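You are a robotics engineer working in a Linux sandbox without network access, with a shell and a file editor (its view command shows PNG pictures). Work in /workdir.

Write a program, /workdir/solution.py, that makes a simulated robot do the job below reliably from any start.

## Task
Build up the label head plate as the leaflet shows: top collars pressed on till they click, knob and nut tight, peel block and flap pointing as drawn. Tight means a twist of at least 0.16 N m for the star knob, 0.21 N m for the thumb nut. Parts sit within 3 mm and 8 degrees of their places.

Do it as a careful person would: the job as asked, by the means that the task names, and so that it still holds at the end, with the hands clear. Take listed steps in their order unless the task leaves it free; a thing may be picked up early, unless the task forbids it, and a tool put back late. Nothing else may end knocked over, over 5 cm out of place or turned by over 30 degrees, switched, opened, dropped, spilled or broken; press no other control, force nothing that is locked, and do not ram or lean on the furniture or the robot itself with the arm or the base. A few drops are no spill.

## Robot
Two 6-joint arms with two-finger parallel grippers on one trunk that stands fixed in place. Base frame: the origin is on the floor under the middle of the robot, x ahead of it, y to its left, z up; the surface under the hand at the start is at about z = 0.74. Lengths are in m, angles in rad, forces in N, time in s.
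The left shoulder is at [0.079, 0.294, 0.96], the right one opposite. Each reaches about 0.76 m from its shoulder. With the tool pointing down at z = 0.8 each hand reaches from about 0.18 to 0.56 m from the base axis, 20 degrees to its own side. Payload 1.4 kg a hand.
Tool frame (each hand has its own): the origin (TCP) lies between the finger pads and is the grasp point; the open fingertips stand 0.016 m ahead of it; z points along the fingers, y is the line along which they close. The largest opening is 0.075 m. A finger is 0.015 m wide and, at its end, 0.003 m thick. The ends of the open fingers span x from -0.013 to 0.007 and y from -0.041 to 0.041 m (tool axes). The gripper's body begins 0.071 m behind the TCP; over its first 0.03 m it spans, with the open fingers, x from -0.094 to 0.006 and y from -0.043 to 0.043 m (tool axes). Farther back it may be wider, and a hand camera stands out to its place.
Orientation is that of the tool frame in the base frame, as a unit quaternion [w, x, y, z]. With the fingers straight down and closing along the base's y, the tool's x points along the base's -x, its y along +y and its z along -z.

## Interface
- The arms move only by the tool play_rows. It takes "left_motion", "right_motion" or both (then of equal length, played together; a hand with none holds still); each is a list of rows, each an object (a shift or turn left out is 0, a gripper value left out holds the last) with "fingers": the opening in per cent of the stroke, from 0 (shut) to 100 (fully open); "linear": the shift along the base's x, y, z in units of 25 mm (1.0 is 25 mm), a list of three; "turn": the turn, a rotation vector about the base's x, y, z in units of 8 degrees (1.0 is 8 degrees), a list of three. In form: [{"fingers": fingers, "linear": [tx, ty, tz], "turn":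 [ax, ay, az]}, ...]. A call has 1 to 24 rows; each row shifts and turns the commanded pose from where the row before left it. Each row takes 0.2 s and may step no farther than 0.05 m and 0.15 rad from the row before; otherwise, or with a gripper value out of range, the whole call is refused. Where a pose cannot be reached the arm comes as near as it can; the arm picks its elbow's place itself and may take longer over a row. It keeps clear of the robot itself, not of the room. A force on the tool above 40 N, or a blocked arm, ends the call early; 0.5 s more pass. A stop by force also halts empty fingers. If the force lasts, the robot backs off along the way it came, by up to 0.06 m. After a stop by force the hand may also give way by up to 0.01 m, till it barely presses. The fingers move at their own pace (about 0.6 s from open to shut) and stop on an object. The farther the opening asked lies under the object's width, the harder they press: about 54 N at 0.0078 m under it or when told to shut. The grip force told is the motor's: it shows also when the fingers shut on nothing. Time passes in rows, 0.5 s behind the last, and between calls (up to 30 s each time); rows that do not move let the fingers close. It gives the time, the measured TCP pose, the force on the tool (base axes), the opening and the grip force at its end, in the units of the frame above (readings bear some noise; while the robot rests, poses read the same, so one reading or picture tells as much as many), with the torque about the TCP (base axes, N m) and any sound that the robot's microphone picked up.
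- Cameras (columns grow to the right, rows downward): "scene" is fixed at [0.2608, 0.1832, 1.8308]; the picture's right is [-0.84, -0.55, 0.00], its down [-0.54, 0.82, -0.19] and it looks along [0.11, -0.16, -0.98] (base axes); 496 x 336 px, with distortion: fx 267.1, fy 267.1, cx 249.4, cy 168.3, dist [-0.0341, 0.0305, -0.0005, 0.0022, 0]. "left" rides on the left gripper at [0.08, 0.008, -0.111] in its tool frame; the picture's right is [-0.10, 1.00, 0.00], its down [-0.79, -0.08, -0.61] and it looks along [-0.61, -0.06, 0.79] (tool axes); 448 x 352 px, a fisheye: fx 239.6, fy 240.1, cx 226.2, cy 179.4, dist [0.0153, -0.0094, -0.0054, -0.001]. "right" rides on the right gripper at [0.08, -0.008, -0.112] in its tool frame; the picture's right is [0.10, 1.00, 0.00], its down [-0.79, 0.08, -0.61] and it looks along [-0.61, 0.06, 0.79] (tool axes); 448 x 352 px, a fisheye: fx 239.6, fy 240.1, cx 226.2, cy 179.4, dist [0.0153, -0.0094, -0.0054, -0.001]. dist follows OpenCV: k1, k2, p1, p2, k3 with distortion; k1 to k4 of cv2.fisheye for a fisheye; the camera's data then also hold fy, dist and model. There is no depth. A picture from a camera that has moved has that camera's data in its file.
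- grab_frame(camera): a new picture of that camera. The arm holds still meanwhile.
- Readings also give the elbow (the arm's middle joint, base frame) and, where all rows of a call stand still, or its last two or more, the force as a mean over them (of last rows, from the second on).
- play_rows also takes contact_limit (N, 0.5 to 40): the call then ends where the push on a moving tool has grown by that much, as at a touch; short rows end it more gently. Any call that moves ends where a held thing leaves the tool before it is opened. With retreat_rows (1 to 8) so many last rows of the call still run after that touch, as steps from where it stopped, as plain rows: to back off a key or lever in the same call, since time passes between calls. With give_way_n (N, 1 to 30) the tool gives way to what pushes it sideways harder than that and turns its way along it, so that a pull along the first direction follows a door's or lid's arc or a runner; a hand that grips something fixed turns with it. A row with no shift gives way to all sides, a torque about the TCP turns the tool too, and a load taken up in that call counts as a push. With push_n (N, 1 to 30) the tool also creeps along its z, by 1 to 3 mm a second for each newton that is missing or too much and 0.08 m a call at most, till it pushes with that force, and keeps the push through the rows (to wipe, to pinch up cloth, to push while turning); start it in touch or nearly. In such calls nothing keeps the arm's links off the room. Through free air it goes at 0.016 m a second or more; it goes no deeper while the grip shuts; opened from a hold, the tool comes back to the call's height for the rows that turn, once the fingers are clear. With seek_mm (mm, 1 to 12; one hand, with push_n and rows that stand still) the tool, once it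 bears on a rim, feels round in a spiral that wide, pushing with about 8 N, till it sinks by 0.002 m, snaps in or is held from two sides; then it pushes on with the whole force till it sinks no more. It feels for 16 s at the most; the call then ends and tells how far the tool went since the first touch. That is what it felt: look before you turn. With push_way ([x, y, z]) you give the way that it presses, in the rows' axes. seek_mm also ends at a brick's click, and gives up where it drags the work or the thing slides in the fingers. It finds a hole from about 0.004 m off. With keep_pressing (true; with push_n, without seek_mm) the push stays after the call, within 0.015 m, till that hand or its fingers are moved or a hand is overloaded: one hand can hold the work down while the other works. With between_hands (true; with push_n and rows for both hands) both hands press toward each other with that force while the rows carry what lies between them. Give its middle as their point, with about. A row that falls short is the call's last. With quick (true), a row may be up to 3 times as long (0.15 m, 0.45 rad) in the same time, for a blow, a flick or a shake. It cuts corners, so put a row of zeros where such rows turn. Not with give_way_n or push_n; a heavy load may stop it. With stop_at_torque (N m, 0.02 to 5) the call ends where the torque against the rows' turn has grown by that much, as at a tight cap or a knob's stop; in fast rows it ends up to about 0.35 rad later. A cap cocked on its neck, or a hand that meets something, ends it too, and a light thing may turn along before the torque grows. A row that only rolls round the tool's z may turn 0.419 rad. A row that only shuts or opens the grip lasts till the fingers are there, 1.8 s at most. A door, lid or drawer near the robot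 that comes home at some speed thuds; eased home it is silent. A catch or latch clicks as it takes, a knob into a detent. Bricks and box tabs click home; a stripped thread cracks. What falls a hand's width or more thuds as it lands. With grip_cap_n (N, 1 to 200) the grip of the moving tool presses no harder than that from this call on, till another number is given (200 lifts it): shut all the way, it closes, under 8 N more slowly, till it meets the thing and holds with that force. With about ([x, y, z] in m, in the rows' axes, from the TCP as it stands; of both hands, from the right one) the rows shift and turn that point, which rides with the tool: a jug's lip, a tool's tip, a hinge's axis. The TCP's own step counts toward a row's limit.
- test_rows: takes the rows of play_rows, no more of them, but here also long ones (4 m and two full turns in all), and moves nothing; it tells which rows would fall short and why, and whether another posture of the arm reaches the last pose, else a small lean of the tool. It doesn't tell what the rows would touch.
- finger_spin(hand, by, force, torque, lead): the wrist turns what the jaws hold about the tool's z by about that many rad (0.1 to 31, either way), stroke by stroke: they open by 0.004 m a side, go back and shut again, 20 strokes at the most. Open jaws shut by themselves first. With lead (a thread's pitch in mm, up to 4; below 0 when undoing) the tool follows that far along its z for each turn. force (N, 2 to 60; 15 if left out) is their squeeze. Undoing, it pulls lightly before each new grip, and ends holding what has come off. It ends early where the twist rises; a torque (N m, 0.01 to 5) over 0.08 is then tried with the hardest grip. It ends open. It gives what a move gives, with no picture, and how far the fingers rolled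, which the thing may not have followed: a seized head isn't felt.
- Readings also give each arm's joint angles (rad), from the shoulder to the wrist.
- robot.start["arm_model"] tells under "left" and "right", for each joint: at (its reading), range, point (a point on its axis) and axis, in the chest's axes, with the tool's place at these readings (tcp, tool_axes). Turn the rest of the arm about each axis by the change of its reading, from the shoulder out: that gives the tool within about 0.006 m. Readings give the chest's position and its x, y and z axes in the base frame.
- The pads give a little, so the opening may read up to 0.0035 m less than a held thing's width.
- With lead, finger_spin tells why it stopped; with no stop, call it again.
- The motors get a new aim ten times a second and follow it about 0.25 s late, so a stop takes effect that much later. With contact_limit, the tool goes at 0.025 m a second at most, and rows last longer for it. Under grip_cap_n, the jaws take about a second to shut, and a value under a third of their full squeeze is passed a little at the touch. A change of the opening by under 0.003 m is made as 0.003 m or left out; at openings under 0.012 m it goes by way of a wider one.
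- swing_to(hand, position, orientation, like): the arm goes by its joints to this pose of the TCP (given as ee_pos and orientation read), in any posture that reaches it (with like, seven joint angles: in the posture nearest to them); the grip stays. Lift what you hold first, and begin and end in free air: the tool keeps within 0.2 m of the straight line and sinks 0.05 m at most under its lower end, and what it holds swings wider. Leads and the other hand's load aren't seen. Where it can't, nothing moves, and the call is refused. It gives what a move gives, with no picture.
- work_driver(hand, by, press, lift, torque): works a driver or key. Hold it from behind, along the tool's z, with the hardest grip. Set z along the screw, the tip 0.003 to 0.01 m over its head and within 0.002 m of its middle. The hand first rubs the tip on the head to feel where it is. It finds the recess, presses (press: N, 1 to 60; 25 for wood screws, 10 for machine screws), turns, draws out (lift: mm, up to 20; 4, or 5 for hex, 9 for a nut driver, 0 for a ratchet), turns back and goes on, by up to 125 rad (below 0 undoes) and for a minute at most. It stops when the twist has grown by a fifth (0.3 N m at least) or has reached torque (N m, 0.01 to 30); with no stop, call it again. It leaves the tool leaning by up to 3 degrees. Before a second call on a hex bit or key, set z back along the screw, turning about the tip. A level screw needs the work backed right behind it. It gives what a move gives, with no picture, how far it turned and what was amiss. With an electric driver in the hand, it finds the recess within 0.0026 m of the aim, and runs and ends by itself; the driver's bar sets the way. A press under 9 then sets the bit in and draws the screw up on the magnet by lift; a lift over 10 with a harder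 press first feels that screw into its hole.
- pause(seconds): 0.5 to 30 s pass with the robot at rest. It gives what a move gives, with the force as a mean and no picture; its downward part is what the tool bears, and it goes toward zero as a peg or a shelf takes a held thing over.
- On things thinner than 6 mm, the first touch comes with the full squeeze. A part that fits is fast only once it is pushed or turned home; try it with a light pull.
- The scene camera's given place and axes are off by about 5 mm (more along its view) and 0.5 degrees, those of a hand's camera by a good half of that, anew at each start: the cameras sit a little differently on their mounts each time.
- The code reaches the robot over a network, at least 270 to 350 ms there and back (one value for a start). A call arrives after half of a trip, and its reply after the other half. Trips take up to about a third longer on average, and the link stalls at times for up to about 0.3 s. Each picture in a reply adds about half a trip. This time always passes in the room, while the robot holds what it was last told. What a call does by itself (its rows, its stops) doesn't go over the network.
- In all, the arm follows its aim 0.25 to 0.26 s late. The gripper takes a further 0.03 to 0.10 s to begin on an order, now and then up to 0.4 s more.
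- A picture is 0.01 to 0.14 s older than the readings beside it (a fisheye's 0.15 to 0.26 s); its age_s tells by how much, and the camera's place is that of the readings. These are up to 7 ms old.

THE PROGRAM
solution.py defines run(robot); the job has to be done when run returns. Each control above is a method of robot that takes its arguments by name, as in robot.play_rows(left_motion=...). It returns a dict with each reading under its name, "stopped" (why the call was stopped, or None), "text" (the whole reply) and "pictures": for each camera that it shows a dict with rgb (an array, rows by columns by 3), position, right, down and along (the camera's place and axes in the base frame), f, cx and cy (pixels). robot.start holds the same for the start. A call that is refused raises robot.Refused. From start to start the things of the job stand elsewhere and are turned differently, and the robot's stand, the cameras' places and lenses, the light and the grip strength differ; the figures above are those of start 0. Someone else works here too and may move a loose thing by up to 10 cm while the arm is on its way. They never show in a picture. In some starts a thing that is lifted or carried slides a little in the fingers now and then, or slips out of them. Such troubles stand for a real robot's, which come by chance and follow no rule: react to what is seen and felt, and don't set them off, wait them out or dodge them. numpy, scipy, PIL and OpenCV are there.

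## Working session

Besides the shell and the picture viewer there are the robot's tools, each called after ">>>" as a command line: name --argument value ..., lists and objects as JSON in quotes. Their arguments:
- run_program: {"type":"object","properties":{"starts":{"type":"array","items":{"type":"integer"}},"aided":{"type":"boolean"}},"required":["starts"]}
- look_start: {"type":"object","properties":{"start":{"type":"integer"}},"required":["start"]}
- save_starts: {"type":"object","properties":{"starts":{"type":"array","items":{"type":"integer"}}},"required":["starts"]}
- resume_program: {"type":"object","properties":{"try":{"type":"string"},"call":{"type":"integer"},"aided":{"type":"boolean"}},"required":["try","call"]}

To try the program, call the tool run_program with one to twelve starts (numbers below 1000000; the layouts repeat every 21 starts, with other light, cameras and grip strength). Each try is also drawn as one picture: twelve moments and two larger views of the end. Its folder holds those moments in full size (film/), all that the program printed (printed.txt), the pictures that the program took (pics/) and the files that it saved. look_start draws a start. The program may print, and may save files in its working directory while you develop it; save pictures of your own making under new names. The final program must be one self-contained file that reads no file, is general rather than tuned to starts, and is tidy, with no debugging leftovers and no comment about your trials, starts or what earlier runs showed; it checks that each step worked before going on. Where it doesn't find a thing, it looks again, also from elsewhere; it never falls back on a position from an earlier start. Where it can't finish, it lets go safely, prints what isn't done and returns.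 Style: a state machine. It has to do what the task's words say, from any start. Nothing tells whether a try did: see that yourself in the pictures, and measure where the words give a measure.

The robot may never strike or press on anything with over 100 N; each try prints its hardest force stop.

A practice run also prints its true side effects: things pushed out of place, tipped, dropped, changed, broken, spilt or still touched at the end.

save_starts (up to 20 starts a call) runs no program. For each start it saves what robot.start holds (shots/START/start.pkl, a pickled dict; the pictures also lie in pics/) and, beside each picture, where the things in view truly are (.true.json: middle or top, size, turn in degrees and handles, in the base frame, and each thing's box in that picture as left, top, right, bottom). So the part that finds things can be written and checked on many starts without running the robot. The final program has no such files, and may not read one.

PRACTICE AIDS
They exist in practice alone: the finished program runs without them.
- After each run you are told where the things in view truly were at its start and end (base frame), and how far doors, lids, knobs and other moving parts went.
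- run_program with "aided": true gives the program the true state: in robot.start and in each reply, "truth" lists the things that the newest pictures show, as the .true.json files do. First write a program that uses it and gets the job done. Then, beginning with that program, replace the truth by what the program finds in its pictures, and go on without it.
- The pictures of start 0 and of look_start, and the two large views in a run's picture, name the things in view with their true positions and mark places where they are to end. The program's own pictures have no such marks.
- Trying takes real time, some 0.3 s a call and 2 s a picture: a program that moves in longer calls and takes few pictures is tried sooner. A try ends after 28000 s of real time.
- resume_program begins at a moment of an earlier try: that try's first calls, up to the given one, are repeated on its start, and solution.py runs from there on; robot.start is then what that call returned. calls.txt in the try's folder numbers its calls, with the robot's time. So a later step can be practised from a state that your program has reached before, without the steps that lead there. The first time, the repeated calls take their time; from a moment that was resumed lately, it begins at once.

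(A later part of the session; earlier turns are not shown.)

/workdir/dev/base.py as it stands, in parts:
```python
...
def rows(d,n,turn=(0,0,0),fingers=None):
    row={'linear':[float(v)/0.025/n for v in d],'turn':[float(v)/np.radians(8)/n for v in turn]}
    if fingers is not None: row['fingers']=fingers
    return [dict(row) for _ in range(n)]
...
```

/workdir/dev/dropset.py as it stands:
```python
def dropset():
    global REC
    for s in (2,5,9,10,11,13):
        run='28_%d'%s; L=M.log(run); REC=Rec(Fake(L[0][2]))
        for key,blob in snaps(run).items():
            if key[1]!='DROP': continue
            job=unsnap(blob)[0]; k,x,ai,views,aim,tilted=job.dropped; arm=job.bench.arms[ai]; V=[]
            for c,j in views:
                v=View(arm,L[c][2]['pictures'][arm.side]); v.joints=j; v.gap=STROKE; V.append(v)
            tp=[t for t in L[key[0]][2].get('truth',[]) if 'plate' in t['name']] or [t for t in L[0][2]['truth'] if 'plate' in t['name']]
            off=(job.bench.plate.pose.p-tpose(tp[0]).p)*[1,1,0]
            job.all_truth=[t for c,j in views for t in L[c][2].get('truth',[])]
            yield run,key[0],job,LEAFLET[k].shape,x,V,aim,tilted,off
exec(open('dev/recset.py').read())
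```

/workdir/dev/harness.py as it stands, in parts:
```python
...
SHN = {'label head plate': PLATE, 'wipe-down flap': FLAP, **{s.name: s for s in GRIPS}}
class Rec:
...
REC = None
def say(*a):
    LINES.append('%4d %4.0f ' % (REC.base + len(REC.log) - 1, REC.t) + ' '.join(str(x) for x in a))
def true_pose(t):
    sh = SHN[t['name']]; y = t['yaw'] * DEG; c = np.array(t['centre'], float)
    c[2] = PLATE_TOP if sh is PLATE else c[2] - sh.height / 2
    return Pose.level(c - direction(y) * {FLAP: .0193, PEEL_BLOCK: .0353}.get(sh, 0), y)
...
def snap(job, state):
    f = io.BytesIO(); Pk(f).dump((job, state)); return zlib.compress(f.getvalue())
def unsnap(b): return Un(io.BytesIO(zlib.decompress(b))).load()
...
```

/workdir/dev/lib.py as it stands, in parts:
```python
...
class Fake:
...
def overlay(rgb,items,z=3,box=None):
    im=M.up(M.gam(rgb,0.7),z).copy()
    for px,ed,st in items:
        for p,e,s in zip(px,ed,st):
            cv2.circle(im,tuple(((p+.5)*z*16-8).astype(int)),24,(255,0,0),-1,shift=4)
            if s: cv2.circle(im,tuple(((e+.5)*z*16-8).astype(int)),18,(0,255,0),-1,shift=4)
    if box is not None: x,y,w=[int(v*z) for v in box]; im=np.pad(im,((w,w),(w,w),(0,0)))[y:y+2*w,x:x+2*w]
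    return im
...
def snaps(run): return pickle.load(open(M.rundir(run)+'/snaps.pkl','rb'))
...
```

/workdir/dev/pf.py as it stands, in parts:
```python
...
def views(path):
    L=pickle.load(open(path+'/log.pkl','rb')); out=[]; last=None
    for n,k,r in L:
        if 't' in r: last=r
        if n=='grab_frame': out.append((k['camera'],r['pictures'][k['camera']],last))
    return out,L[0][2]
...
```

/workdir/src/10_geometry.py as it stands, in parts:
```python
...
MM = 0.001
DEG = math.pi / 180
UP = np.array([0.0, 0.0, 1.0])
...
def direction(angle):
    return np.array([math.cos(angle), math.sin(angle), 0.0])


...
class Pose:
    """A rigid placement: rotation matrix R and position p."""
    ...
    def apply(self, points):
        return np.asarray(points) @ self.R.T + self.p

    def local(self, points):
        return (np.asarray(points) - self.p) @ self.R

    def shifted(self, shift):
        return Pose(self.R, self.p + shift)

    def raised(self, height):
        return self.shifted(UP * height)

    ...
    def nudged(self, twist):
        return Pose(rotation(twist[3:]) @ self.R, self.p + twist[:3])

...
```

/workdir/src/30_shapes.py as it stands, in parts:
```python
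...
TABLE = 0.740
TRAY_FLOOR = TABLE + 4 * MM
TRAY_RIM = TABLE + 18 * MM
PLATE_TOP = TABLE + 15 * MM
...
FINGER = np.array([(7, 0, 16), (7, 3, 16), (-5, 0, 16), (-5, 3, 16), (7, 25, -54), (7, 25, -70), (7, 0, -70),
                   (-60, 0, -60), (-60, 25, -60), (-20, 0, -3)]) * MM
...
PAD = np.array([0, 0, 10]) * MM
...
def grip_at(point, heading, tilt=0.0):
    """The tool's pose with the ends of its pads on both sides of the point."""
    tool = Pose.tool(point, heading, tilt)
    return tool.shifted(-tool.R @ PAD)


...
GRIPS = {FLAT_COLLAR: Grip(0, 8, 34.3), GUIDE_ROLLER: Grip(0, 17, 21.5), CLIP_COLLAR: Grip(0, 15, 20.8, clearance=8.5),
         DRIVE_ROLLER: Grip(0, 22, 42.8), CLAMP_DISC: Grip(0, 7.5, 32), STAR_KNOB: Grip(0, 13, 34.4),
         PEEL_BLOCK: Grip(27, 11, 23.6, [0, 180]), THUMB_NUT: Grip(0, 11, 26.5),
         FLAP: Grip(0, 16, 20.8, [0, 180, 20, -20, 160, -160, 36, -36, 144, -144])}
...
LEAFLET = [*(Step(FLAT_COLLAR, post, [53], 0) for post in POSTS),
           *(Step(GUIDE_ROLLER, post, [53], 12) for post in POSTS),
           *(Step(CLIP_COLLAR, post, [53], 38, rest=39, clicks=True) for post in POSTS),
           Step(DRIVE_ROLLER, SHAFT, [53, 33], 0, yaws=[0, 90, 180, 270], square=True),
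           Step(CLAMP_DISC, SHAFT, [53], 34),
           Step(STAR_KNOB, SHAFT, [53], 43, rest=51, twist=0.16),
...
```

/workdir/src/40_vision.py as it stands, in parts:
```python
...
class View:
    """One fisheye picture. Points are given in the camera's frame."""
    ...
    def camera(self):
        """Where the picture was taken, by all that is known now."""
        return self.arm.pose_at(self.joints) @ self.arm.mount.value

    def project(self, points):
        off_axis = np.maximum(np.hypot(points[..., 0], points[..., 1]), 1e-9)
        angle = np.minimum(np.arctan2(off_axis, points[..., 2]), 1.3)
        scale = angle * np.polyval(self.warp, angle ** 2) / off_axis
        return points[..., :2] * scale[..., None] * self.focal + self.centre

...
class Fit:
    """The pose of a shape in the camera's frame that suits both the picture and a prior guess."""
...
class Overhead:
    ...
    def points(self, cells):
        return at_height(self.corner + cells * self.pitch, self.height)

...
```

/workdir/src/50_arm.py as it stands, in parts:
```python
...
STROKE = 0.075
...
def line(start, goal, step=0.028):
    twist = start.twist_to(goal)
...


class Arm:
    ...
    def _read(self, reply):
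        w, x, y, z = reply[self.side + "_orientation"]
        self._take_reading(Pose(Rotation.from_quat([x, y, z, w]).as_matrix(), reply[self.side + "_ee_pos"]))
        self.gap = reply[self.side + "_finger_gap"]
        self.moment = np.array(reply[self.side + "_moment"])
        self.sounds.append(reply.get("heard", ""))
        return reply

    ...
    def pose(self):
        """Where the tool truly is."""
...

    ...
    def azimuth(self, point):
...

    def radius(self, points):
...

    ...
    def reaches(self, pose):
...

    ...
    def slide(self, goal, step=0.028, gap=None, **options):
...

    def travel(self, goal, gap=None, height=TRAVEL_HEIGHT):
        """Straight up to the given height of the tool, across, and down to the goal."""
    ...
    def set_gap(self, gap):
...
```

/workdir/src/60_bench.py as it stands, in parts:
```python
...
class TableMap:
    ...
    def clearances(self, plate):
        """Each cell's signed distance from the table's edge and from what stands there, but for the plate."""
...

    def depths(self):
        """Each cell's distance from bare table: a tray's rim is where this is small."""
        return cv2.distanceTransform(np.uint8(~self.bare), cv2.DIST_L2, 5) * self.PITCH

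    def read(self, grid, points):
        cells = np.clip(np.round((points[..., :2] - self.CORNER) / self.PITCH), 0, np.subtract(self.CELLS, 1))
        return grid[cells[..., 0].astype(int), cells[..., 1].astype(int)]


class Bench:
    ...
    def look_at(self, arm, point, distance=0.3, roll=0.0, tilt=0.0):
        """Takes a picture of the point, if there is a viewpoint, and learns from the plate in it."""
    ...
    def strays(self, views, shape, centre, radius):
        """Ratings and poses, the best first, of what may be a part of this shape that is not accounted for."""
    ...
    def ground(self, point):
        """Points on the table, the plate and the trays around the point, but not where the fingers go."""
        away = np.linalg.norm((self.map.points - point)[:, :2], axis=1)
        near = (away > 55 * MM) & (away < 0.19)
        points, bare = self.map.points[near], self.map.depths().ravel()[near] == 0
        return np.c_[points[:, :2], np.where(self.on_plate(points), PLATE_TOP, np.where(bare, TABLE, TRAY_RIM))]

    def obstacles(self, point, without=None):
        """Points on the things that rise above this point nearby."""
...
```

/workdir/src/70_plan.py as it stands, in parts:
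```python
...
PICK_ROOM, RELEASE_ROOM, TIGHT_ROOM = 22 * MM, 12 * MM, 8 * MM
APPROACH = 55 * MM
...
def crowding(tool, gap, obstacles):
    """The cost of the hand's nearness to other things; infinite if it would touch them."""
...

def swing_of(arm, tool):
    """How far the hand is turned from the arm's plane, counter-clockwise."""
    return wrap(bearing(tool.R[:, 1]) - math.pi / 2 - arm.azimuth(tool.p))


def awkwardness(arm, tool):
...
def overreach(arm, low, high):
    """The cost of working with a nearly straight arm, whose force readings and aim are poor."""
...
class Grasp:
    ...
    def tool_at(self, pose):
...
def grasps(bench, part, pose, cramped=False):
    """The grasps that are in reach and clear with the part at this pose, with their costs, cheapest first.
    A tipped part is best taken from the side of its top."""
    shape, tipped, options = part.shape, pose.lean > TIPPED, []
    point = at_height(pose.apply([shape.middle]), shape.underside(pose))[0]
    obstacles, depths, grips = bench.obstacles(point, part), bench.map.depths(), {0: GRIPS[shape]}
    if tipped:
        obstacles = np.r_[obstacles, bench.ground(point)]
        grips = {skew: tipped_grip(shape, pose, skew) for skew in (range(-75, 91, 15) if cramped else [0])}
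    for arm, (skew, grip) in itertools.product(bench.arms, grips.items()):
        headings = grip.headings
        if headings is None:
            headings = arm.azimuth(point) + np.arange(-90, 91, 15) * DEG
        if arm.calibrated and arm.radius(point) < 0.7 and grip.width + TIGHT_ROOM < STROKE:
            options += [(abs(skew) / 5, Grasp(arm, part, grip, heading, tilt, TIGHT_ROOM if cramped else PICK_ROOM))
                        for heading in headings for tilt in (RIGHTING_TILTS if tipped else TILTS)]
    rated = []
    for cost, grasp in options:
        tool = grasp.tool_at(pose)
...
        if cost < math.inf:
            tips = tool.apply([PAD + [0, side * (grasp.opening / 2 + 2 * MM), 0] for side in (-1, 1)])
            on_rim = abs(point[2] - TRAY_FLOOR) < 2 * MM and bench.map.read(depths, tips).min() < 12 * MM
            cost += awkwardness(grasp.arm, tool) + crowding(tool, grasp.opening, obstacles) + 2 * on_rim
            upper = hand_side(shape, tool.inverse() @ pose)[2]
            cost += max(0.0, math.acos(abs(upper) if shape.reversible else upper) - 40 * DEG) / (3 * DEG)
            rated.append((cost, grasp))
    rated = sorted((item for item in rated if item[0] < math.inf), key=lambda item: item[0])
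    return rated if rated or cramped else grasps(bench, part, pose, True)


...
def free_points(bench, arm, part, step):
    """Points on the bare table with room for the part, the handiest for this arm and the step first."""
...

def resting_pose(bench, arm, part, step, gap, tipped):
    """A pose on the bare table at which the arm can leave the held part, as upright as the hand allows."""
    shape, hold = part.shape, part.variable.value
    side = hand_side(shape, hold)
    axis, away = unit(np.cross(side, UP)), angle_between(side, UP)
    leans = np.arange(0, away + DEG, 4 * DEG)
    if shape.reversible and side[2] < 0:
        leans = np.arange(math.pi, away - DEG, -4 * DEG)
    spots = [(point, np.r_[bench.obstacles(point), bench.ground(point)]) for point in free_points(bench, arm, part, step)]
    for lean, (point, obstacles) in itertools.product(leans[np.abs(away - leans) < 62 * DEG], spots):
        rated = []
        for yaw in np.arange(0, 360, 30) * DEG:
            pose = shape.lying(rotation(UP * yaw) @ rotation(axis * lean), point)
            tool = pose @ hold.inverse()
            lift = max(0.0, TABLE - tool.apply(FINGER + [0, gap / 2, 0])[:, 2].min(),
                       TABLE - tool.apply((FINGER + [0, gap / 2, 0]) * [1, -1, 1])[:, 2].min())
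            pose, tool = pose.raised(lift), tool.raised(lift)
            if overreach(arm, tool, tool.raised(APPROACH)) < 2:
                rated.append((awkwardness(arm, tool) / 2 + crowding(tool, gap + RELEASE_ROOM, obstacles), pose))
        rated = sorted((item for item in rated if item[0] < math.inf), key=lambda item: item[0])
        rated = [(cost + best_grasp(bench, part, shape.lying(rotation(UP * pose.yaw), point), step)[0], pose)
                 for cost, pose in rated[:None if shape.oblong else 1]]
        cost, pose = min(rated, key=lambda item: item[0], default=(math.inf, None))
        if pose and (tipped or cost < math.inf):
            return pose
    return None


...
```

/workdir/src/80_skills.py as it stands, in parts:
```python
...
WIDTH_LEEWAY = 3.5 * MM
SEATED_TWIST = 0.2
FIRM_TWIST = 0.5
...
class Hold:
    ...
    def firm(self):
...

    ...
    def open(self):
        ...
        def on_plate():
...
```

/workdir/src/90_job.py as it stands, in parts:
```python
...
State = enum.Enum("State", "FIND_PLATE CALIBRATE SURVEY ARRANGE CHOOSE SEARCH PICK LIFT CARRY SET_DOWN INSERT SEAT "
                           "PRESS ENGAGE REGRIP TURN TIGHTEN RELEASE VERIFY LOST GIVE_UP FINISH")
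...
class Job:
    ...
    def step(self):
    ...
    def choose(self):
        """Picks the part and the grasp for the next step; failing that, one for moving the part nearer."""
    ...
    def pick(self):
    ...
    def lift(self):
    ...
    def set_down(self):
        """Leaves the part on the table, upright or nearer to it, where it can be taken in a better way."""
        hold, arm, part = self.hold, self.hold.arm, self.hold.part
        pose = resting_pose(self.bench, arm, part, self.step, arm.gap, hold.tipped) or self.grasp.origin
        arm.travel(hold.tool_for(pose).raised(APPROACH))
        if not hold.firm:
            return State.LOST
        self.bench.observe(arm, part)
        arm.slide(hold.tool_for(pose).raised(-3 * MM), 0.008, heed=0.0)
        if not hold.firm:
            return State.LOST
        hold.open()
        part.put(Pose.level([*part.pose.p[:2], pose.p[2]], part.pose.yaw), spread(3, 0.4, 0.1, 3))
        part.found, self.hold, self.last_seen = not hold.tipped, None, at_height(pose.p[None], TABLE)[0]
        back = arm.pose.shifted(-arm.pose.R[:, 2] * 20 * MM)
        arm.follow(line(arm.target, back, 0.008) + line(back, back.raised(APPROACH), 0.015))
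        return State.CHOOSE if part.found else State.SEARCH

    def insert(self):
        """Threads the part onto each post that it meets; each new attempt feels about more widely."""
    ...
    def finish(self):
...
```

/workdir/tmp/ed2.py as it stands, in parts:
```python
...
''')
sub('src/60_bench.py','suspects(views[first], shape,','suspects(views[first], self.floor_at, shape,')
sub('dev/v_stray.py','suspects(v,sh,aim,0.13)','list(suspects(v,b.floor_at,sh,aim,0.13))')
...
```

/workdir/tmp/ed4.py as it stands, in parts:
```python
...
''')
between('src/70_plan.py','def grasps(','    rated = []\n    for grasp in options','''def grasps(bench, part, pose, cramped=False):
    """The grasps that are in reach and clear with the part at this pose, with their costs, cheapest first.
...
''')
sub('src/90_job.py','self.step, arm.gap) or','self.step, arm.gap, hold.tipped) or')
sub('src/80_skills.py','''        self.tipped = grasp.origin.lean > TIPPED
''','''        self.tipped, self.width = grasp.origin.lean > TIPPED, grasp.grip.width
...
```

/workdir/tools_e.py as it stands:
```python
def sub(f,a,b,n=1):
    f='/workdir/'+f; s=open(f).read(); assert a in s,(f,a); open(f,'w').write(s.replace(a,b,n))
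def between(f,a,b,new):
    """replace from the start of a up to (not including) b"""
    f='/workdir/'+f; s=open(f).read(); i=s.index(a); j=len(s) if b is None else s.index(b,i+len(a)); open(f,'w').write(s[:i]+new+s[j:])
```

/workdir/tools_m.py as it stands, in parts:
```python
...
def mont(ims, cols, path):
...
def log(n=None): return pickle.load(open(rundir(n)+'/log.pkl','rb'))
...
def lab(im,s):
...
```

```bash
cd /workdir && cat > tmp/ed5.py <<'E'
import sys; sys.path.insert(0,'/workdir')
from tools_e import *
between('src/60_bench.py','    def depths(','    def read(','')
sub('src/60_bench.py','''        points, bare = self.map.points[near], self.map.depths().ravel()[near] == 0
''','''        points, bare = self.map.points[near], self.map.clearances(self.plate.pose).ravel()[near] > 0
''')
sub('src/70_plan.py','obstacles, depths, grips = bench.obstacles(point, part), bench.map.depths(), {0: GRIPS[shape]}','obstacles, grips = bench.obstacles(point, part), {0: GRIPS[shape]}')
between('src/70_plan.py','    rated = []\n    for cost, grasp in options','            upper = hand_side','''    rated, clearances = [], bench.map.clearances(bench.plate.pose)
    for cost, grasp in options:
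        tool = grasp.tool_at(pose)
        cost += overreach(grasp.arm, tool, tool.raised(APPROACH)) / 2
        if cost < math.inf:
            cost += awkwardness(grasp.arm, tool) + crowding(tool, grasp.opening, obstacles)
            cost += rim_cost(bench.map, clearances, tool, grasp.opening)
''')
sub('src/70_plan.py','def swing_of(','''def rim_cost(table_map, clearances, tool, opening):
    """The cost of a fingertip near a tray's rim; infinite if the fingers would close on the rim."""
    if tool.apply(FINGER)[:, 2].min() > TRAY_RIM:
        return 0.0
    tips = tool.apply([PAD + [0, side * (opening / 2 + 2 * MM), 0] for side in (-1, 1)])
    inner, outer = np.sort(table_map.read(clearances, tips))
    if inner < 0 and outer > -8 * MM and outer - inner > 12 * MM:
        return math.inf
    return 2.0 * (inner < 8 * MM and outer > -12 * MM)


def swing_of(''')
sub('src/70_plan.py','''                rated.append((awkwardness(arm, tool) / 2 + crowding(tool, gap + RELEASE_ROOM, obstacles), pose))
''','''                nearness = max(crowding(each, gap + RELEASE_ROOM, obstacles) for each in (tool, withdrawn(tool)))
                rated.append((awkwardness(arm, tool) / 2 + nearness, pose))
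''')
sub('src/70_plan.py','def resting_pose(','''def withdrawn(tool):
    """The pose in which a hand that lies on its side has drawn its lower finger from under a part."""
    return tool.shifted(-55 * MM * tool.R[2, 1] * tool.R[:, 1] * [1, 1, 0])


def resting_pose(''')
sub('src/90_job.py','back = arm.pose.shifted(-arm.pose.R[:, 2] * 20 * MM)','back = withdrawn(arm.target)')
sub('src/90_job.py','line(arm.target, back, 0.008) + line(back','line(arm.target, back, 0.006) + [back] + line(back')
# the grip has to press
sub('src/50_arm.py','''        self.gap = reply[self.side + "_finger_gap"]
''','''        self.gap, self.squeeze = reply[self.side + "_finger_gap"], reply[self.side + "_grasp_force"]
''')
sub('src/80_skills.py','return abs(self.arm.gap - self.width) < WIDTH_LEEWAY','return abs(self.arm.gap - self.width) < WIDTH_LEEWAY and self.arm.squeeze > LEAST_SQUEEZE')
sub('src/80_skills.py','SEATED_TWIST =','LEAST_SQUEEZE = 10.0\nSEATED_TWIST =')
E
python tmp/ed5.py; python - <<'E'
import sys; sys.path.insert(0,'.')
import tools_m as M, numpy as np
for run in ['27_4','27_1','29_2']:
    L=M.log(run); v=[]
    for i,(n,k,r) in enumerate(L):
        if n=='play_rows':
            s='left' if 'left_motion' in k else 'right'; rows=k[s+'_motion']
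            if 'fingers' in rows[0]: shut=rows[0]['fingers']==0
            if 'shut' in globals() and shut: v.append((r[s+'_grasp_force'],i,round(r[s+'_finger_gap']*1e3,1),(r['stopped'] or '')[:40]))
    v.sort(); print(run,len(v),v[:5],v[len(v)//2],v[-1])
E
cat > dev/e_views.py <<'E'
ORDER = [13, 11, 6, 12, 14, 3]; REPS = [6, 4, 3, 3, 2, 2]
def main(r):
    job = Job(r); b = job.bench; st = State.FIND_PLATE
    while st is not State.CHOOSE: job.visits[st] += 1; st = getattr(job, st.name.lower())()
    rng = np.random.default_rng(int(abs(b.plate.pose.p[0]) * 1e5))
    def things(): return r.grab_frame(camera='scene')['truth']
    def nearest(p): return min((x for x in things() if SHN.get(x['name']) is sh), key=lambda x: np.linalg.norm(x['centre'] - p), default=None)
    for k, reps in zip(ORDER, REPS):
        job.steps = [LEAFLET[k]]; job.hold = job.last_seen = None; job.visits.clear(); job.shunned = []; sh = job.step.shape
        if job.choose() is not State.PICK or job.pick() is not State.LIFT or job.lift() is not State.CARRY: continue
        arm = job.hold.arm; part = job.hold.part; part.found, part.parent, job.hold = False, None, None
        for rep in range(reps):
            pts = free_points(b, arm, part, job.step); pts = pts[(arm.radius(pts) > .3) & (arm.radius(pts) < .48)]
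            for _ in range(80):
                p = pts[rng.integers(min(8, len(pts)))] if len(pts) and rng.random() < .6 else b.plate.pose.p + np.r_[rng.normal(0, .04, 2), 0]
                p = p.copy(); p[2] = TABLE + (.11 if b.on_plate(p) else .085)
                t = Pose.tool(p, arm.azimuth(p)).nudged(np.r_[0, 0, 0, direction(rng.uniform(0, 6.3)) * rng.uniform(30, 50) * DEG])
                if arm.reaches(t) and arm.reaches(t.raised(.04)) and arm.radius(p) < 0.48: break
            else: break
            arm.travel(t); at = arm.pose.p; arm.set_gap(STROKE); r.pause(seconds=1.0); x = nearest(at)
            if not x: break
            tp = [t for t in things() if 'plate' in t['name']]; off = (b.plate.pose.p - true_pose(tp[0]).p) * [1, 1, 0] if tp else 0
            c = np.array(x['centre']) + off; arm = min(b.arms, key=lambda a: a.radius(c))
            say('DROP', sh.name, c * 1e3, x['tilt'])
            if arm.radius(c) > .58 or c[2] < .7: break
            aim = c * [1, 1, 0] + UP * TABLE + np.r_[rng.normal(0, .03, 2), 0]; views = []
            for pt, d, roll, tilt in [(aim, .22, 0, 0), (aim, .22, 65, 0), (aim, .22, -65, 0), (c, .25, -60, 30), (c, .25, 0, 30), (c, .25, 60, 30)]:
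                v = b.look_at(arm, pt, d, roll * DEG, tilt * DEG); views.append(v and (len(REC.log) - 1, v.joints))
            job.dropped = (k, x, b.arms.index(arm), views, aim, off); SNAPS[(len(REC.log) - 1, 'DROP')] = snap(job, State.SEARCH)
            if rep == reps - 1: break
            got = False; obs = b.obstacles(c - UP * .01)
            hs = [x['yaw'] * DEG, x['yaw'] * DEG + math.pi] if sh.oblong else arm.azimuth(c) + np.arange(-90, 90, 15) * DEG
            tools = [grip_at(c + UP * 2 * MM, h, tl) for h in hs for tl in (0, .25, .5)]
            tools = [(crowding(t, .06, obs) + rim_cost(b.map, b.map.clearances(b.plate.pose), t, .06) + awkwardness(arm, t), n, t) for n, t in enumerate(tools) if arm.reaches(t) and arm.reaches(t.raised(APPROACH))]
            for cost, _, t in sorted(tools)[:1]:
                if cost < 99:
                    arm.travel(t.raised(APPROACH), .06); arm.slide(t, .012); arm.set_gap(0); arm.slide(t.raised(APPROACH)); got = arm.gap > 4 * MM
            if not got: break
    job.steps = []; job.finish()
E
./build.sh dev dev/e_views.py
```

```text
27_4 271 [(59.2, 755, 26.1, ''), (59.3, 592, 35.2, ''), (59.3, 604, 35.2, ''), (59.3, 748, 26.1, ''), (59.4, 190, 34.3, '')] (60.0, 235, 34.7, '') (60.6, 647, 35.5, '')
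27_1 187 [(39.3, 670, 0.0, 'stopped in row 5 (right hand): the held '), (50.4, 493, 35.1, ''), (50.6, 489, 35.1, ''), (50.6, 491, 35.1, ''), (51.0, 490, 35.1, '')] (52.0, 225, 34.3, '') (52.9, 449, 32.8, '')
29_2 129 [(0.0, 297, 22.4, ''), (0.1, 294, 22.4, ''), (0.2, 299, 22.4, ''), (0.2, 300, 22.4, ''), (38.7, 883, 0.0, '')] (50.9, 939, 34.7, '') (51.8, 753, 23.8, '')
```

>>> run_program --starts '[1,6,7,11]' --aided true

```text
start 1: the program ran to its end; ended at 1644 s after 700 calls; force stops 0; side effects: none; picture: runs/030_start1/film.png
truly, at the start (base frame, m): label head plate middle [0.549, 0.026, 0.774], turned -98.0 degrees; flat collar middle [0.393, 0.42, 0.75], turned -102.0 degrees; guide roller middle [0.46, 0.406, 0.757], turned -102.0 degrees; flat collar middle [0.38, 0.356, 0.75], turned -102.0 degrees; guide roller middle [0.446, 0.342, 0.757], turned -102.0 degrees; flat collar middle [0.366, 0.291, 0.75], turned -102.0 degrees; guide roller middle [0.432, 0.277, 0.757], turned -102.0 degrees; drive roller middle [0.43, -0.219, 0.761], turned -101.0 degrees; clamp disc middle [0.417, -0.283, 0.748], turned -101.0 degrees; peel block middle [0.49, -0.266, 0.753], turned -101.0 degrees; wipe-down flap middle [0.556, -0.27, 0.757], turned -101.0 degrees; clip-on collar middle [0.526, 0.392, 0.753], turned -12.0 degrees; clip-on collar middle [0.513, 0.327, 0.753], turned -12.0 degrees; clip-on collar middle [0.499, 0.263, 0.753], turned -12.0 degrees; star knob middle [0.405, -0.344, 0.753], turned -11.0 degrees; thumb nut middle [0.534, -0.373, 0.752], turned -11.0 degrees
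truly, at the end (base frame, m): label head plate middle [0.359, 0.031, 0.774], turned -95.0 degrees; flat collar middle [0.393, 0.42, 0.75], turned -102.0 degrees; guide roller middle [0.454, 0.516, 0.752], turned -60.0 degrees; flat collar middle [0.38, 0.356, 0.75], turned -102.0 degrees; guide roller middle [0.446, 0.342, 0.757], turned -102.0 degrees; flat collar middle [0.366, 0.291, 0.75], turned -102.0 degrees; drive roller middle [0.429, -0.218, 0.761], turned -101.0 degrees; clamp disc middle [0.417, -0.283, 0.748], turned -101.0 degrees; wipe-down flap middle [0.36, 0.04, 0.762], turned -149.0 degrees; clip-on collar middle [0.526, 0.392, 0.753], turned -12.0 degrees; clip-on collar middle [0.514, 0.327, 0.753], turned -12.0 degrees; clip-on collar middle [0.499, 0.263, 0.753], turned -12.0 degrees; star knob middle [0.378, 0.01, 0.764], turned -101.0 degrees; thumb nut middle [0.338, -0.019, 0.763], turned 134.0 degrees; roller tray middle [0.446, 0.342, 0.746], turned -102.0 degrees
calls 701 pics 336 t 1644.1 real 996

start 6: the program ran to its end; ended at 1254 s after 537 calls; force stops 0; side effects: none; picture: runs/030_start6/film.png
truly, at the start (base frame, m): label head plate middle [0.525, 0.066, 0.774], turned -90.0 degrees; flat collar middle [0.495, 0.459, 0.75], turned -95.0 degrees; guide roller middle [0.563, 0.453, 0.757], turned -95.0 degrees; flat collar middle [0.489, 0.394, 0.75], turned -95.0 degrees; guide roller middle [0.557, 0.387, 0.757], turned -95.0 degrees; flat collar middle [0.483, 0.328, 0.75], turned -95.0 degrees; guide roller middle [0.551, 0.322, 0.757], turned -95.0 degrees; drive roller middle [0.486, -0.227, 0.761], turned -78.0 degrees; clamp disc middle [0.501, -0.291, 0.748], turned -78.0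 degrees; peel block middle [0.56, -0.247, 0.753], turned -78.0 degrees; wipe-down flap middle [0.623, -0.224, 0.757], turned -78.0 degrees; clip-on collar middle [0.631, 0.447, 0.753], turned -5.0 degrees; clip-on collar middle [0.625, 0.381, 0.753], turned -5.0 degrees; clip-on collar middle [0.619, 0.316, 0.753], turned -5.0 degrees; star knob middle [0.514, -0.352, 0.753], turned 12.0 degrees; thumb nut middle [0.644, -0.328, 0.752], turned 12.0 degrees
truly, at the end (base frame, m): label head plate middle [0.374, 0.044, 0.774], turned -107.0 degrees; flat collar middle [0.495, 0.459, 0.75], turned -95.0 degrees; guide roller middle [0.563, 0.453, 0.757], turned -95.0 degrees; flat collar middle [0.489, 0.394, 0.75], turned -95.0 degrees; guide roller middle [0.557, 0.387, 0.757], turned -95.0 degrees; flat collar middle [0.483, 0.328, 0.75], turned -95.0 degrees; guide roller middle [0.516, 0.362, 0.757], turned -95.0 degrees; drive roller middle [0.492, -0.228, 0.761], turned -89.0 degrees; clamp disc middle [0.501, -0.292, 0.748], turned -78.0 degrees; peel block middle [0.343, 0.038, 0.767], turned 4.0 degrees; wipe-down flap middle [0.452, -0.578, 0.747], turned -102.0 degrees; clip-on collar middle [0.631, 0.447, 0.753], turned -5.0 degrees; clip-on collar middle [0.625, 0.381, 0.753], turned -5.0 degrees; clip-on collar middle [0.359, 0.071, 0.764], turned -111.0 degrees; star knob middle [0.404, 0.088, 0.764], turned -139.0 degrees; thumb nut middle [0.644, -0.328, 0.752], turned 12.0 degrees
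calls 538 pics 249 t 1253.7 real 746

start 7: the program ran to its end; ended at 1603 s after 730 calls; force stops 0; side effects: rp nut on the floor; picture: runs/030_start7/film.png
truly, at the start (base frame, m): label head plate middle [0.354, -0.184, 0.774], turned 156.0 degrees; flat collar middle [0.477, 0.241, 0.75], turned -105.0 degrees; guide roller middle [0.543, 0.224, 0.757], turned -105.0 degrees; flat collar middle [0.46, 0.177, 0.75], turned -105.0 degrees; guide roller middle [0.526, 0.16, 0.757], turned -105.0 degrees; flat collar middle [0.444, 0.113, 0.75], turned -105.0 degrees; guide roller middle [0.509, 0.096, 0.757], turned -105.0 degrees; drive roller middle [0.372, -0.441, 0.761], turned -97.0 degrees; clamp disc middle [0.363, -0.507, 0.748], turned -97.0 degrees; peel block middle [0.435, -0.485, 0.753], turned -97.0 degrees; wipe-down flap middle [0.501, -0.484, 0.757], turned -97.0 degrees; clip-on collar middle [0.608, 0.207, 0.753], turned -15.0 degrees; clip-on collar middle [0.592, 0.143, 0.753], turned -15.0 degrees; clip-on collar middle [0.575, 0.079, 0.753], turned -15.0 degrees; star knob middle [0.356, -0.568, 0.753], turned -7.0 degrees; thumb nut middle [0.486, -0.589, 0.752], turned -7.0 degrees
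truly, at the end (base frame, m): label head plate middle [0.371, -0.089, 0.774], turned -107.0 degrees; flat collar middle [0.477, 0.241, 0.75], turned -105.0 degrees; guide roller middle [0.543, 0.224, 0.757], turned -105.0 degrees; flat collar middle [0.46, 0.177, 0.75], turned -105.0 degrees; guide roller middle [0.429, -0.059, 0.766], turned -24.0 degrees; flat collar middle [0.444, 0.113, 0.75], turned -105.0 degrees; guide roller middle [0.509, 0.096, 0.757], turned -105.0 degrees; drive roller middle [0.372, -0.441, 0.761], turned -97.0 degrees; clamp disc middle [0.363, -0.507, 0.748], turned -97.0 degrees; peel block middle [0.364, -0.08, 0.764], turned -130.0 degrees; wipe-down flap middle [0.624, -0.303, 0.747], turned 2.0 degrees; clip-on collar middle [0.415, 0.23, 0.756], turned -23.0 degrees; clip-on collar middle [0.592, 0.143, 0.753], turned -15.0 degrees; clip-on collar middle [0.575, 0.079, 0.753], turned -15.0 degrees; star knob middle [0.523, -0.346, 0.749], turned -135.0 degrees; thumb nut middle [-0.234, -0.392, 0.008], turned -59.0 degrees
calls 731 pics 357 t 1603.0 real 1019

start 11: the program ran to its end; ended at 1313 s after 587 calls; force stops 0; side effects: rp roller2 on the floor; rp nut on the floor; picture: runs/030_start11/film.png
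truly, at the start (base frame, m): label head plate middle [0.447, -0.141, 0.774], turned -174.0 degrees; flat collar middle [0.513, 0.254, 0.75], turned -117.0 degrees; guide roller middle [0.574, 0.223, 0.757], turned -117.0 degrees; flat collar middle [0.484, 0.195, 0.75], turned -117.0 degrees; guide roller middle [0.545, 0.164, 0.757], turned -117.0 degrees; flat collar middle [0.454, 0.136, 0.75], turned -117.0 degrees; guide roller middle [0.515, 0.105, 0.757], turned -117.0 degrees; drive roller middle [0.446, -0.405, 0.761], turned -84.0 degrees; clamp disc middle [0.453, -0.471, 0.748], turned -84.0 degrees; peel block middle [0.517, -0.433, 0.753], turned -84.0 degrees; wipe-down flap middle [0.582, -0.416, 0.757], turned -84.0 degrees; clip-on collar middle [0.635, 0.193, 0.753], turned -27.0 degrees; clip-on collar middle [0.605, 0.134, 0.753], turned -27.0 degrees; clip-on collar middle [0.576, 0.075, 0.753], turned -27.0 degrees; star knob middle [0.46, -0.532, 0.753], turned 6.0 degrees; thumb nut middle [0.592, -0.521, 0.752], turned 6.0 degrees
truly, at the end (base frame, m): label head plate middle [0.329, -0.074, 0.774], turned -94.0 degrees; flat collar middle [0.513, 0.254, 0.75], turned -117.0 degrees; guide roller middle [0.574, 0.223, 0.757], turned -117.0 degrees; flat collar middle [0.484, 0.195, 0.75], turned -117.0 degrees; guide roller middle [0.545, 0.164, 0.757], turned -117.0 degrees; flat collar middle [0.454, 0.136, 0.75], turned -117.0 degrees; drive roller middle [0.446, -0.405, 0.761], turned -83.0 degrees; clamp disc middle [0.453, -0.47, 0.748], turned -83.0 degrees; peel block middle [0.525, -0.257, 0.749], turned -151.0 degrees; wipe-down flap middle [0.336, 0.004, 0.768], turned 16.0 degrees; clip-on collar middle [0.635, 0.191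, 0.753], turned -27.0 degrees; clip-on collar middle [0.605, 0.134, 0.753], turned -27.0 degrees; clip-on collar middle [0.576, 0.075, 0.753], turned -27.0 degrees; star knob middle [0.391, -0.666, 0.749], turned 97.0 degrees; drive parts tray middle [0.519, -0.459, 0.746], turned -83.0 degrees
calls 588 pics 286 t 1312.7 real 824
```

```bash
cd /workdir && sed -i 's/^TRAY_RIM = TABLE + 18 \* MM/TRAY_RIM = TABLE + 14 * MM/' src/30_shapes.py && cat >> dev/recset.py <<'E'
def viewset():
    global REC
    for s in (1,6,7,11):
        run='30_%d'%s; L=M.log(run); REC=Rec(Fake(L[0][2]))
        for key,blob in snaps(run).items():
            if key[1]!='DROP': continue
            job=unsnap(blob)[0]; k,x,ai,views,aim,off=job.dropped; arm=job.bench.arms[ai]; V=[]
            for cj in views:
                if cj: v=View(arm,L[cj[0]][2]['pictures'][arm.side]); v.joints=cj[1]; v.gap=STROKE
                V.append(cj and v)
            job.all_truth=[t for cj in views if cj for t in L[cj[0]][2].get('truth',[])]
            yield run,key[0],job,LEAFLET[k].shape,x,V,aim,False,off+np.zeros(3)
E
cat > dev/v3.py <<'E'
exec(open('dev/lib.py').read()); exec(open('dev/dropset.py').read())
ims=[]
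for run,c,job,sh,x,V,aim,tilted,off in viewset():
    print(run[3:],c,sh.name[:5],x['tilt'],[int(v is not None) for v in V].count(1),end=' | ')
    if not any(a in sh.name or a=='%s_%d'%(run[3:],c) for a in sys.argv[1:]): continue
    for v in [V[0]]+V[3:]:
        if v is None: ims.append(np.zeros((124,124,3),np.uint8)); continue
        px=v.project(v.camera.local((np.array(x['centre'])+off)[None]))[0]; w=max(26,sh.radius*900)
        ims.append(M.lab(overlay(v.image.astype(np.uint8),[],62/w,(*px,w)),'%s_%d %d'%(run[3:],c,x['tilt'])))
M.mont(ims,12,'tmp/a.png')
E
python dev/v3.py thumb
```

```text
1 180 thumb 180 6 | 1 208 thumb 180 6 | 1 237 thumb 0 6 | 1 267 thumb 180 6 | 1 295 thumb 90 6 | 1 326 thumb 90 6 | 1 366 star  180 6 | 1 399 star  0 6 | 1 428 star  36 6 | 1 453 star  180 6 | 1 508 peel  125 6 | 1 537 peel  90 6 | 1 565 peel  90 6 | 1 605 flap 180 6 | 1 637 flap 90 6 | 1 671 guide 90 6 | 1 699 guide 90 6 | 6 180 star  0 6 | 6 207 star  90 6 | 6 235 star  180 6 | 6 265 star  180 6 | 6 304 clip- 0 6 | 6 334 clip- 0 6 | 6 360 clip- 0 6 | 6 401 peel  0 6 | 6 430 peel  0 6 | 6 461 peel  14 6 | 6 501 flap 90 6 | 6 530 flap 90 6 | 7 239 thumb 180 6 | 7 267 thumb 0 6 | 7 296 thumb 180 6 | 7 324 thumb 0 6 | 7 372 star  180 6 | 7 401 star  90 6 | 7 430 star  0 6 | 7 459 star  0 6 | 7 495 clip- 0 6 | 7 523 clip- 0 6 | 7 551 clip- 24 6 | 7 592 peel  180 6 | 7 619 peel  0 6 | 7 657 flap 90 6 | 7 686 flap 90 6 | 7 724 guide 90 6 | 11 283 star  180 6 | 11 310 star  180 6 | 11 339 star  180 6 | 11 368 star  180 6 | 11 421 peel  90 6 | 11 449 peel  0 6 | 11 476 peel  0 6 | 11 518 flap 180 6 | 11 557 guide 90 6 | 11 585 guide 0 6 | 
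```

View /workdir/tmp/a.png

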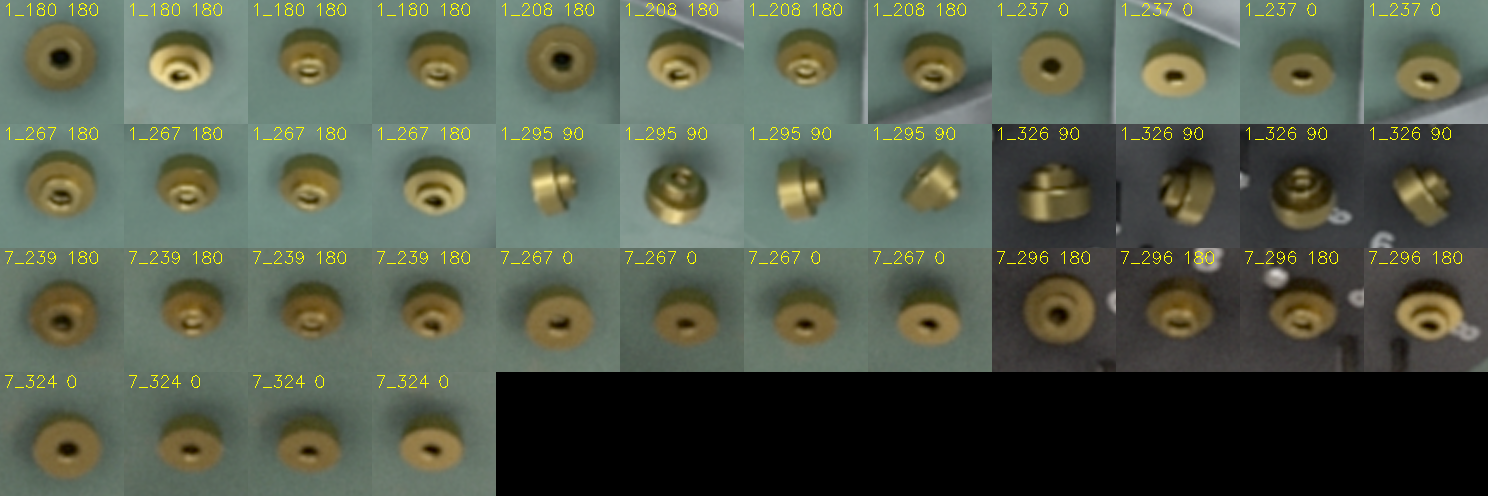

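```bash
cd /workdir && cat > dev/t_s2.py <<'E'
exec(open('dev/lib.py').read()); exec(open('dev/dropset.py').read())
Fit.__init__=_fit
part=int(sys.argv[1]); only=sys.argv[2:]
for n,(run,c,job,sh,x,V,aim,tilted,off) in enumerate(viewset()):
    if n%2!=part or (only and not any(o in sh.name or o=='%s_%d'%(run[3:],c) for o in only)): continue
    b=job.bench; tc=np.array(x['centre'])+off
    def d(p): return np.linalg.norm(p.apply(sh.middle)-tc)*1e3
    def le(p):
        a=p.lean/DEG; return min(abs(a-x['tilt']),abs(180-a-x['tilt']) if sh.reversible else 999)
    s=''; oks=''
    for vs,cen,rad in [(V[:3],aim,.13),([V[4],V[3],V[5]],tc+[.004,.003,0],.03)][int(os.environ.get('FROM',0)):]:
        t0=time.time(); R=b.strays(vs,sh,cen,rad)
        good=[(r,p) for r,p in R if d(p)<8 and le(p)<15]; bad=[(r,d(p),p.lean/DEG) for r,p in R if not(d(p)<8 and le(p)<15)]
        ok=bool(good) and (not bad or good[0][0]>bad[0][0]); oks+='+' if ok and (not bad or good[0][0]>bad[0][0]+.08) else 'o' if ok else '-'
        s+=' || '+('%.2f d%.0f l%.0f'%(good[0][0],d(good[0][1]),le(good[0][1])) if good else '-')+(' / %.2f d%.0f l%.0f'%bad[0] if bad else '')
    print(oks,sh.name[:5],x['tilt'],'%s_%d'%(run[3:],c),s,flush=True)
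E
cat > dev/ts2.sh <<'E'
python dev/t_s2.py 0 "$@" > tmp/s0.txt & python dev/t_s2.py 1 "$@" > tmp/s1.txt; wait; cat tmp/s0.txt tmp/s1.txt | sort -k2 | awk '$1!~/^\++$/{print} {n[$1]++} END{for(k in n) printf "%s:%d ",k,n[k]; print ""}'
E
time sh dev/ts2.sh
```

```text
-- guide 0 11_585  || - || -
-- guide 90 7_724  || - || -
+o peel  125 1_508  || 0.79 d1 l1 / 0.68 d21 l56 || 0.72 d2 l1 / 0.65 d2 l53
o+ peel  14 6_461  || 0.76 d2 l14 / 0.70 d2 l180 || 0.83 d3 l3
o+ peel  90 1_537  || 0.70 d4 l0 / 0.70 d11 l92 || 0.70 d2 l3 / 0.62 d20 l93
+- star  0 1_399  || 0.68 d2 l0 || -
o+ star  0 6_180  || 0.90 d3 l0 / 0.82 d4 l19 || 0.92 d2 l0 / 0.65 d9 l179
o+ star  0 7_430  || 0.89 d2 l0 / 0.82 d2 l22 || 0.93 d3 l0 / 0.70 d9 l180
+o star  180 11_283  || 0.74 d2 l8 / 0.63 d8 l0 || 0.68 d2 l8 / 0.64 d7 l0
o+ star  180 11_310  || 0.66 d2 l9 / 0.64 d8 l0 || 0.72 d2 l8 / 0.63 d7 l0
-- star  180 11_339  || 0.64 d4 l15 / 0.74 d6 l0 || 0.72 d4 l0 / 0.75 d5 l0
-- star  180 11_368  || 0.65 d3 l12 / 0.76 d5 l0 || 0.69 d3 l5 / 0.71 d5 l0
o+ star  180 1_366  || 0.76 d3 l9 / 0.72 d3 l17 || 0.81 d3 l0 / 0.70 d6 l0
-+ star  180 1_453  || - || 0.62 d4 l3
oo star  180 6_235  || 0.74 d5 l8 / 0.71 d7 l0 || 0.72 d4 l6 / 0.72 d6 l0
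-- star  180 6_265  || - || -
oo star  180 7_372  || 0.70 d3 l9 / 0.66 d8 l0 || 0.66 d1 l6 / 0.62 d7 l0
-- star  36 1_428  || - || -
-- star  90 7_401  || - || -
-+ thumb 180 1_180  || 0.75 d3 l2 / 0.83 d5 l0 || 0.89 d2 l0 / 0.81 d6 l0
-+ thumb 180 1_208  || 0.63 d3 l14 / 0.76 d6 l0 || 0.89 d1 l0 / 0.74 d6 l0
-+ thumb 180 1_267  || 0.60 d4 l0 / 0.64 d7 l0 || 0.91 d1 l0 / 0.73 d6 l0
-+ thumb 180 7_239  || - / 0.71 d6 l0 || 0.69 d3 l0
o+ thumb 180 7_296  || 0.80 d1 l8 / 0.78 d5 l0 || 0.86 d1 l0 / 0.73 d5 l0
+- thumb 90 1_295  || 0.70 d3 l6 || -
+- thumb 90 1_326  || 0.65 d7 l7 || -
oo:2 ++:29 -+:5 +-:3 o+:7 +o:2 --:7 
real	8m53.777s
user	17m2.031s
sys	0m5.917s
```

```bash
cd /workdir && python dev/v3.py star 11_585 7_724 > /dev/null
```

```text
(no output)
```

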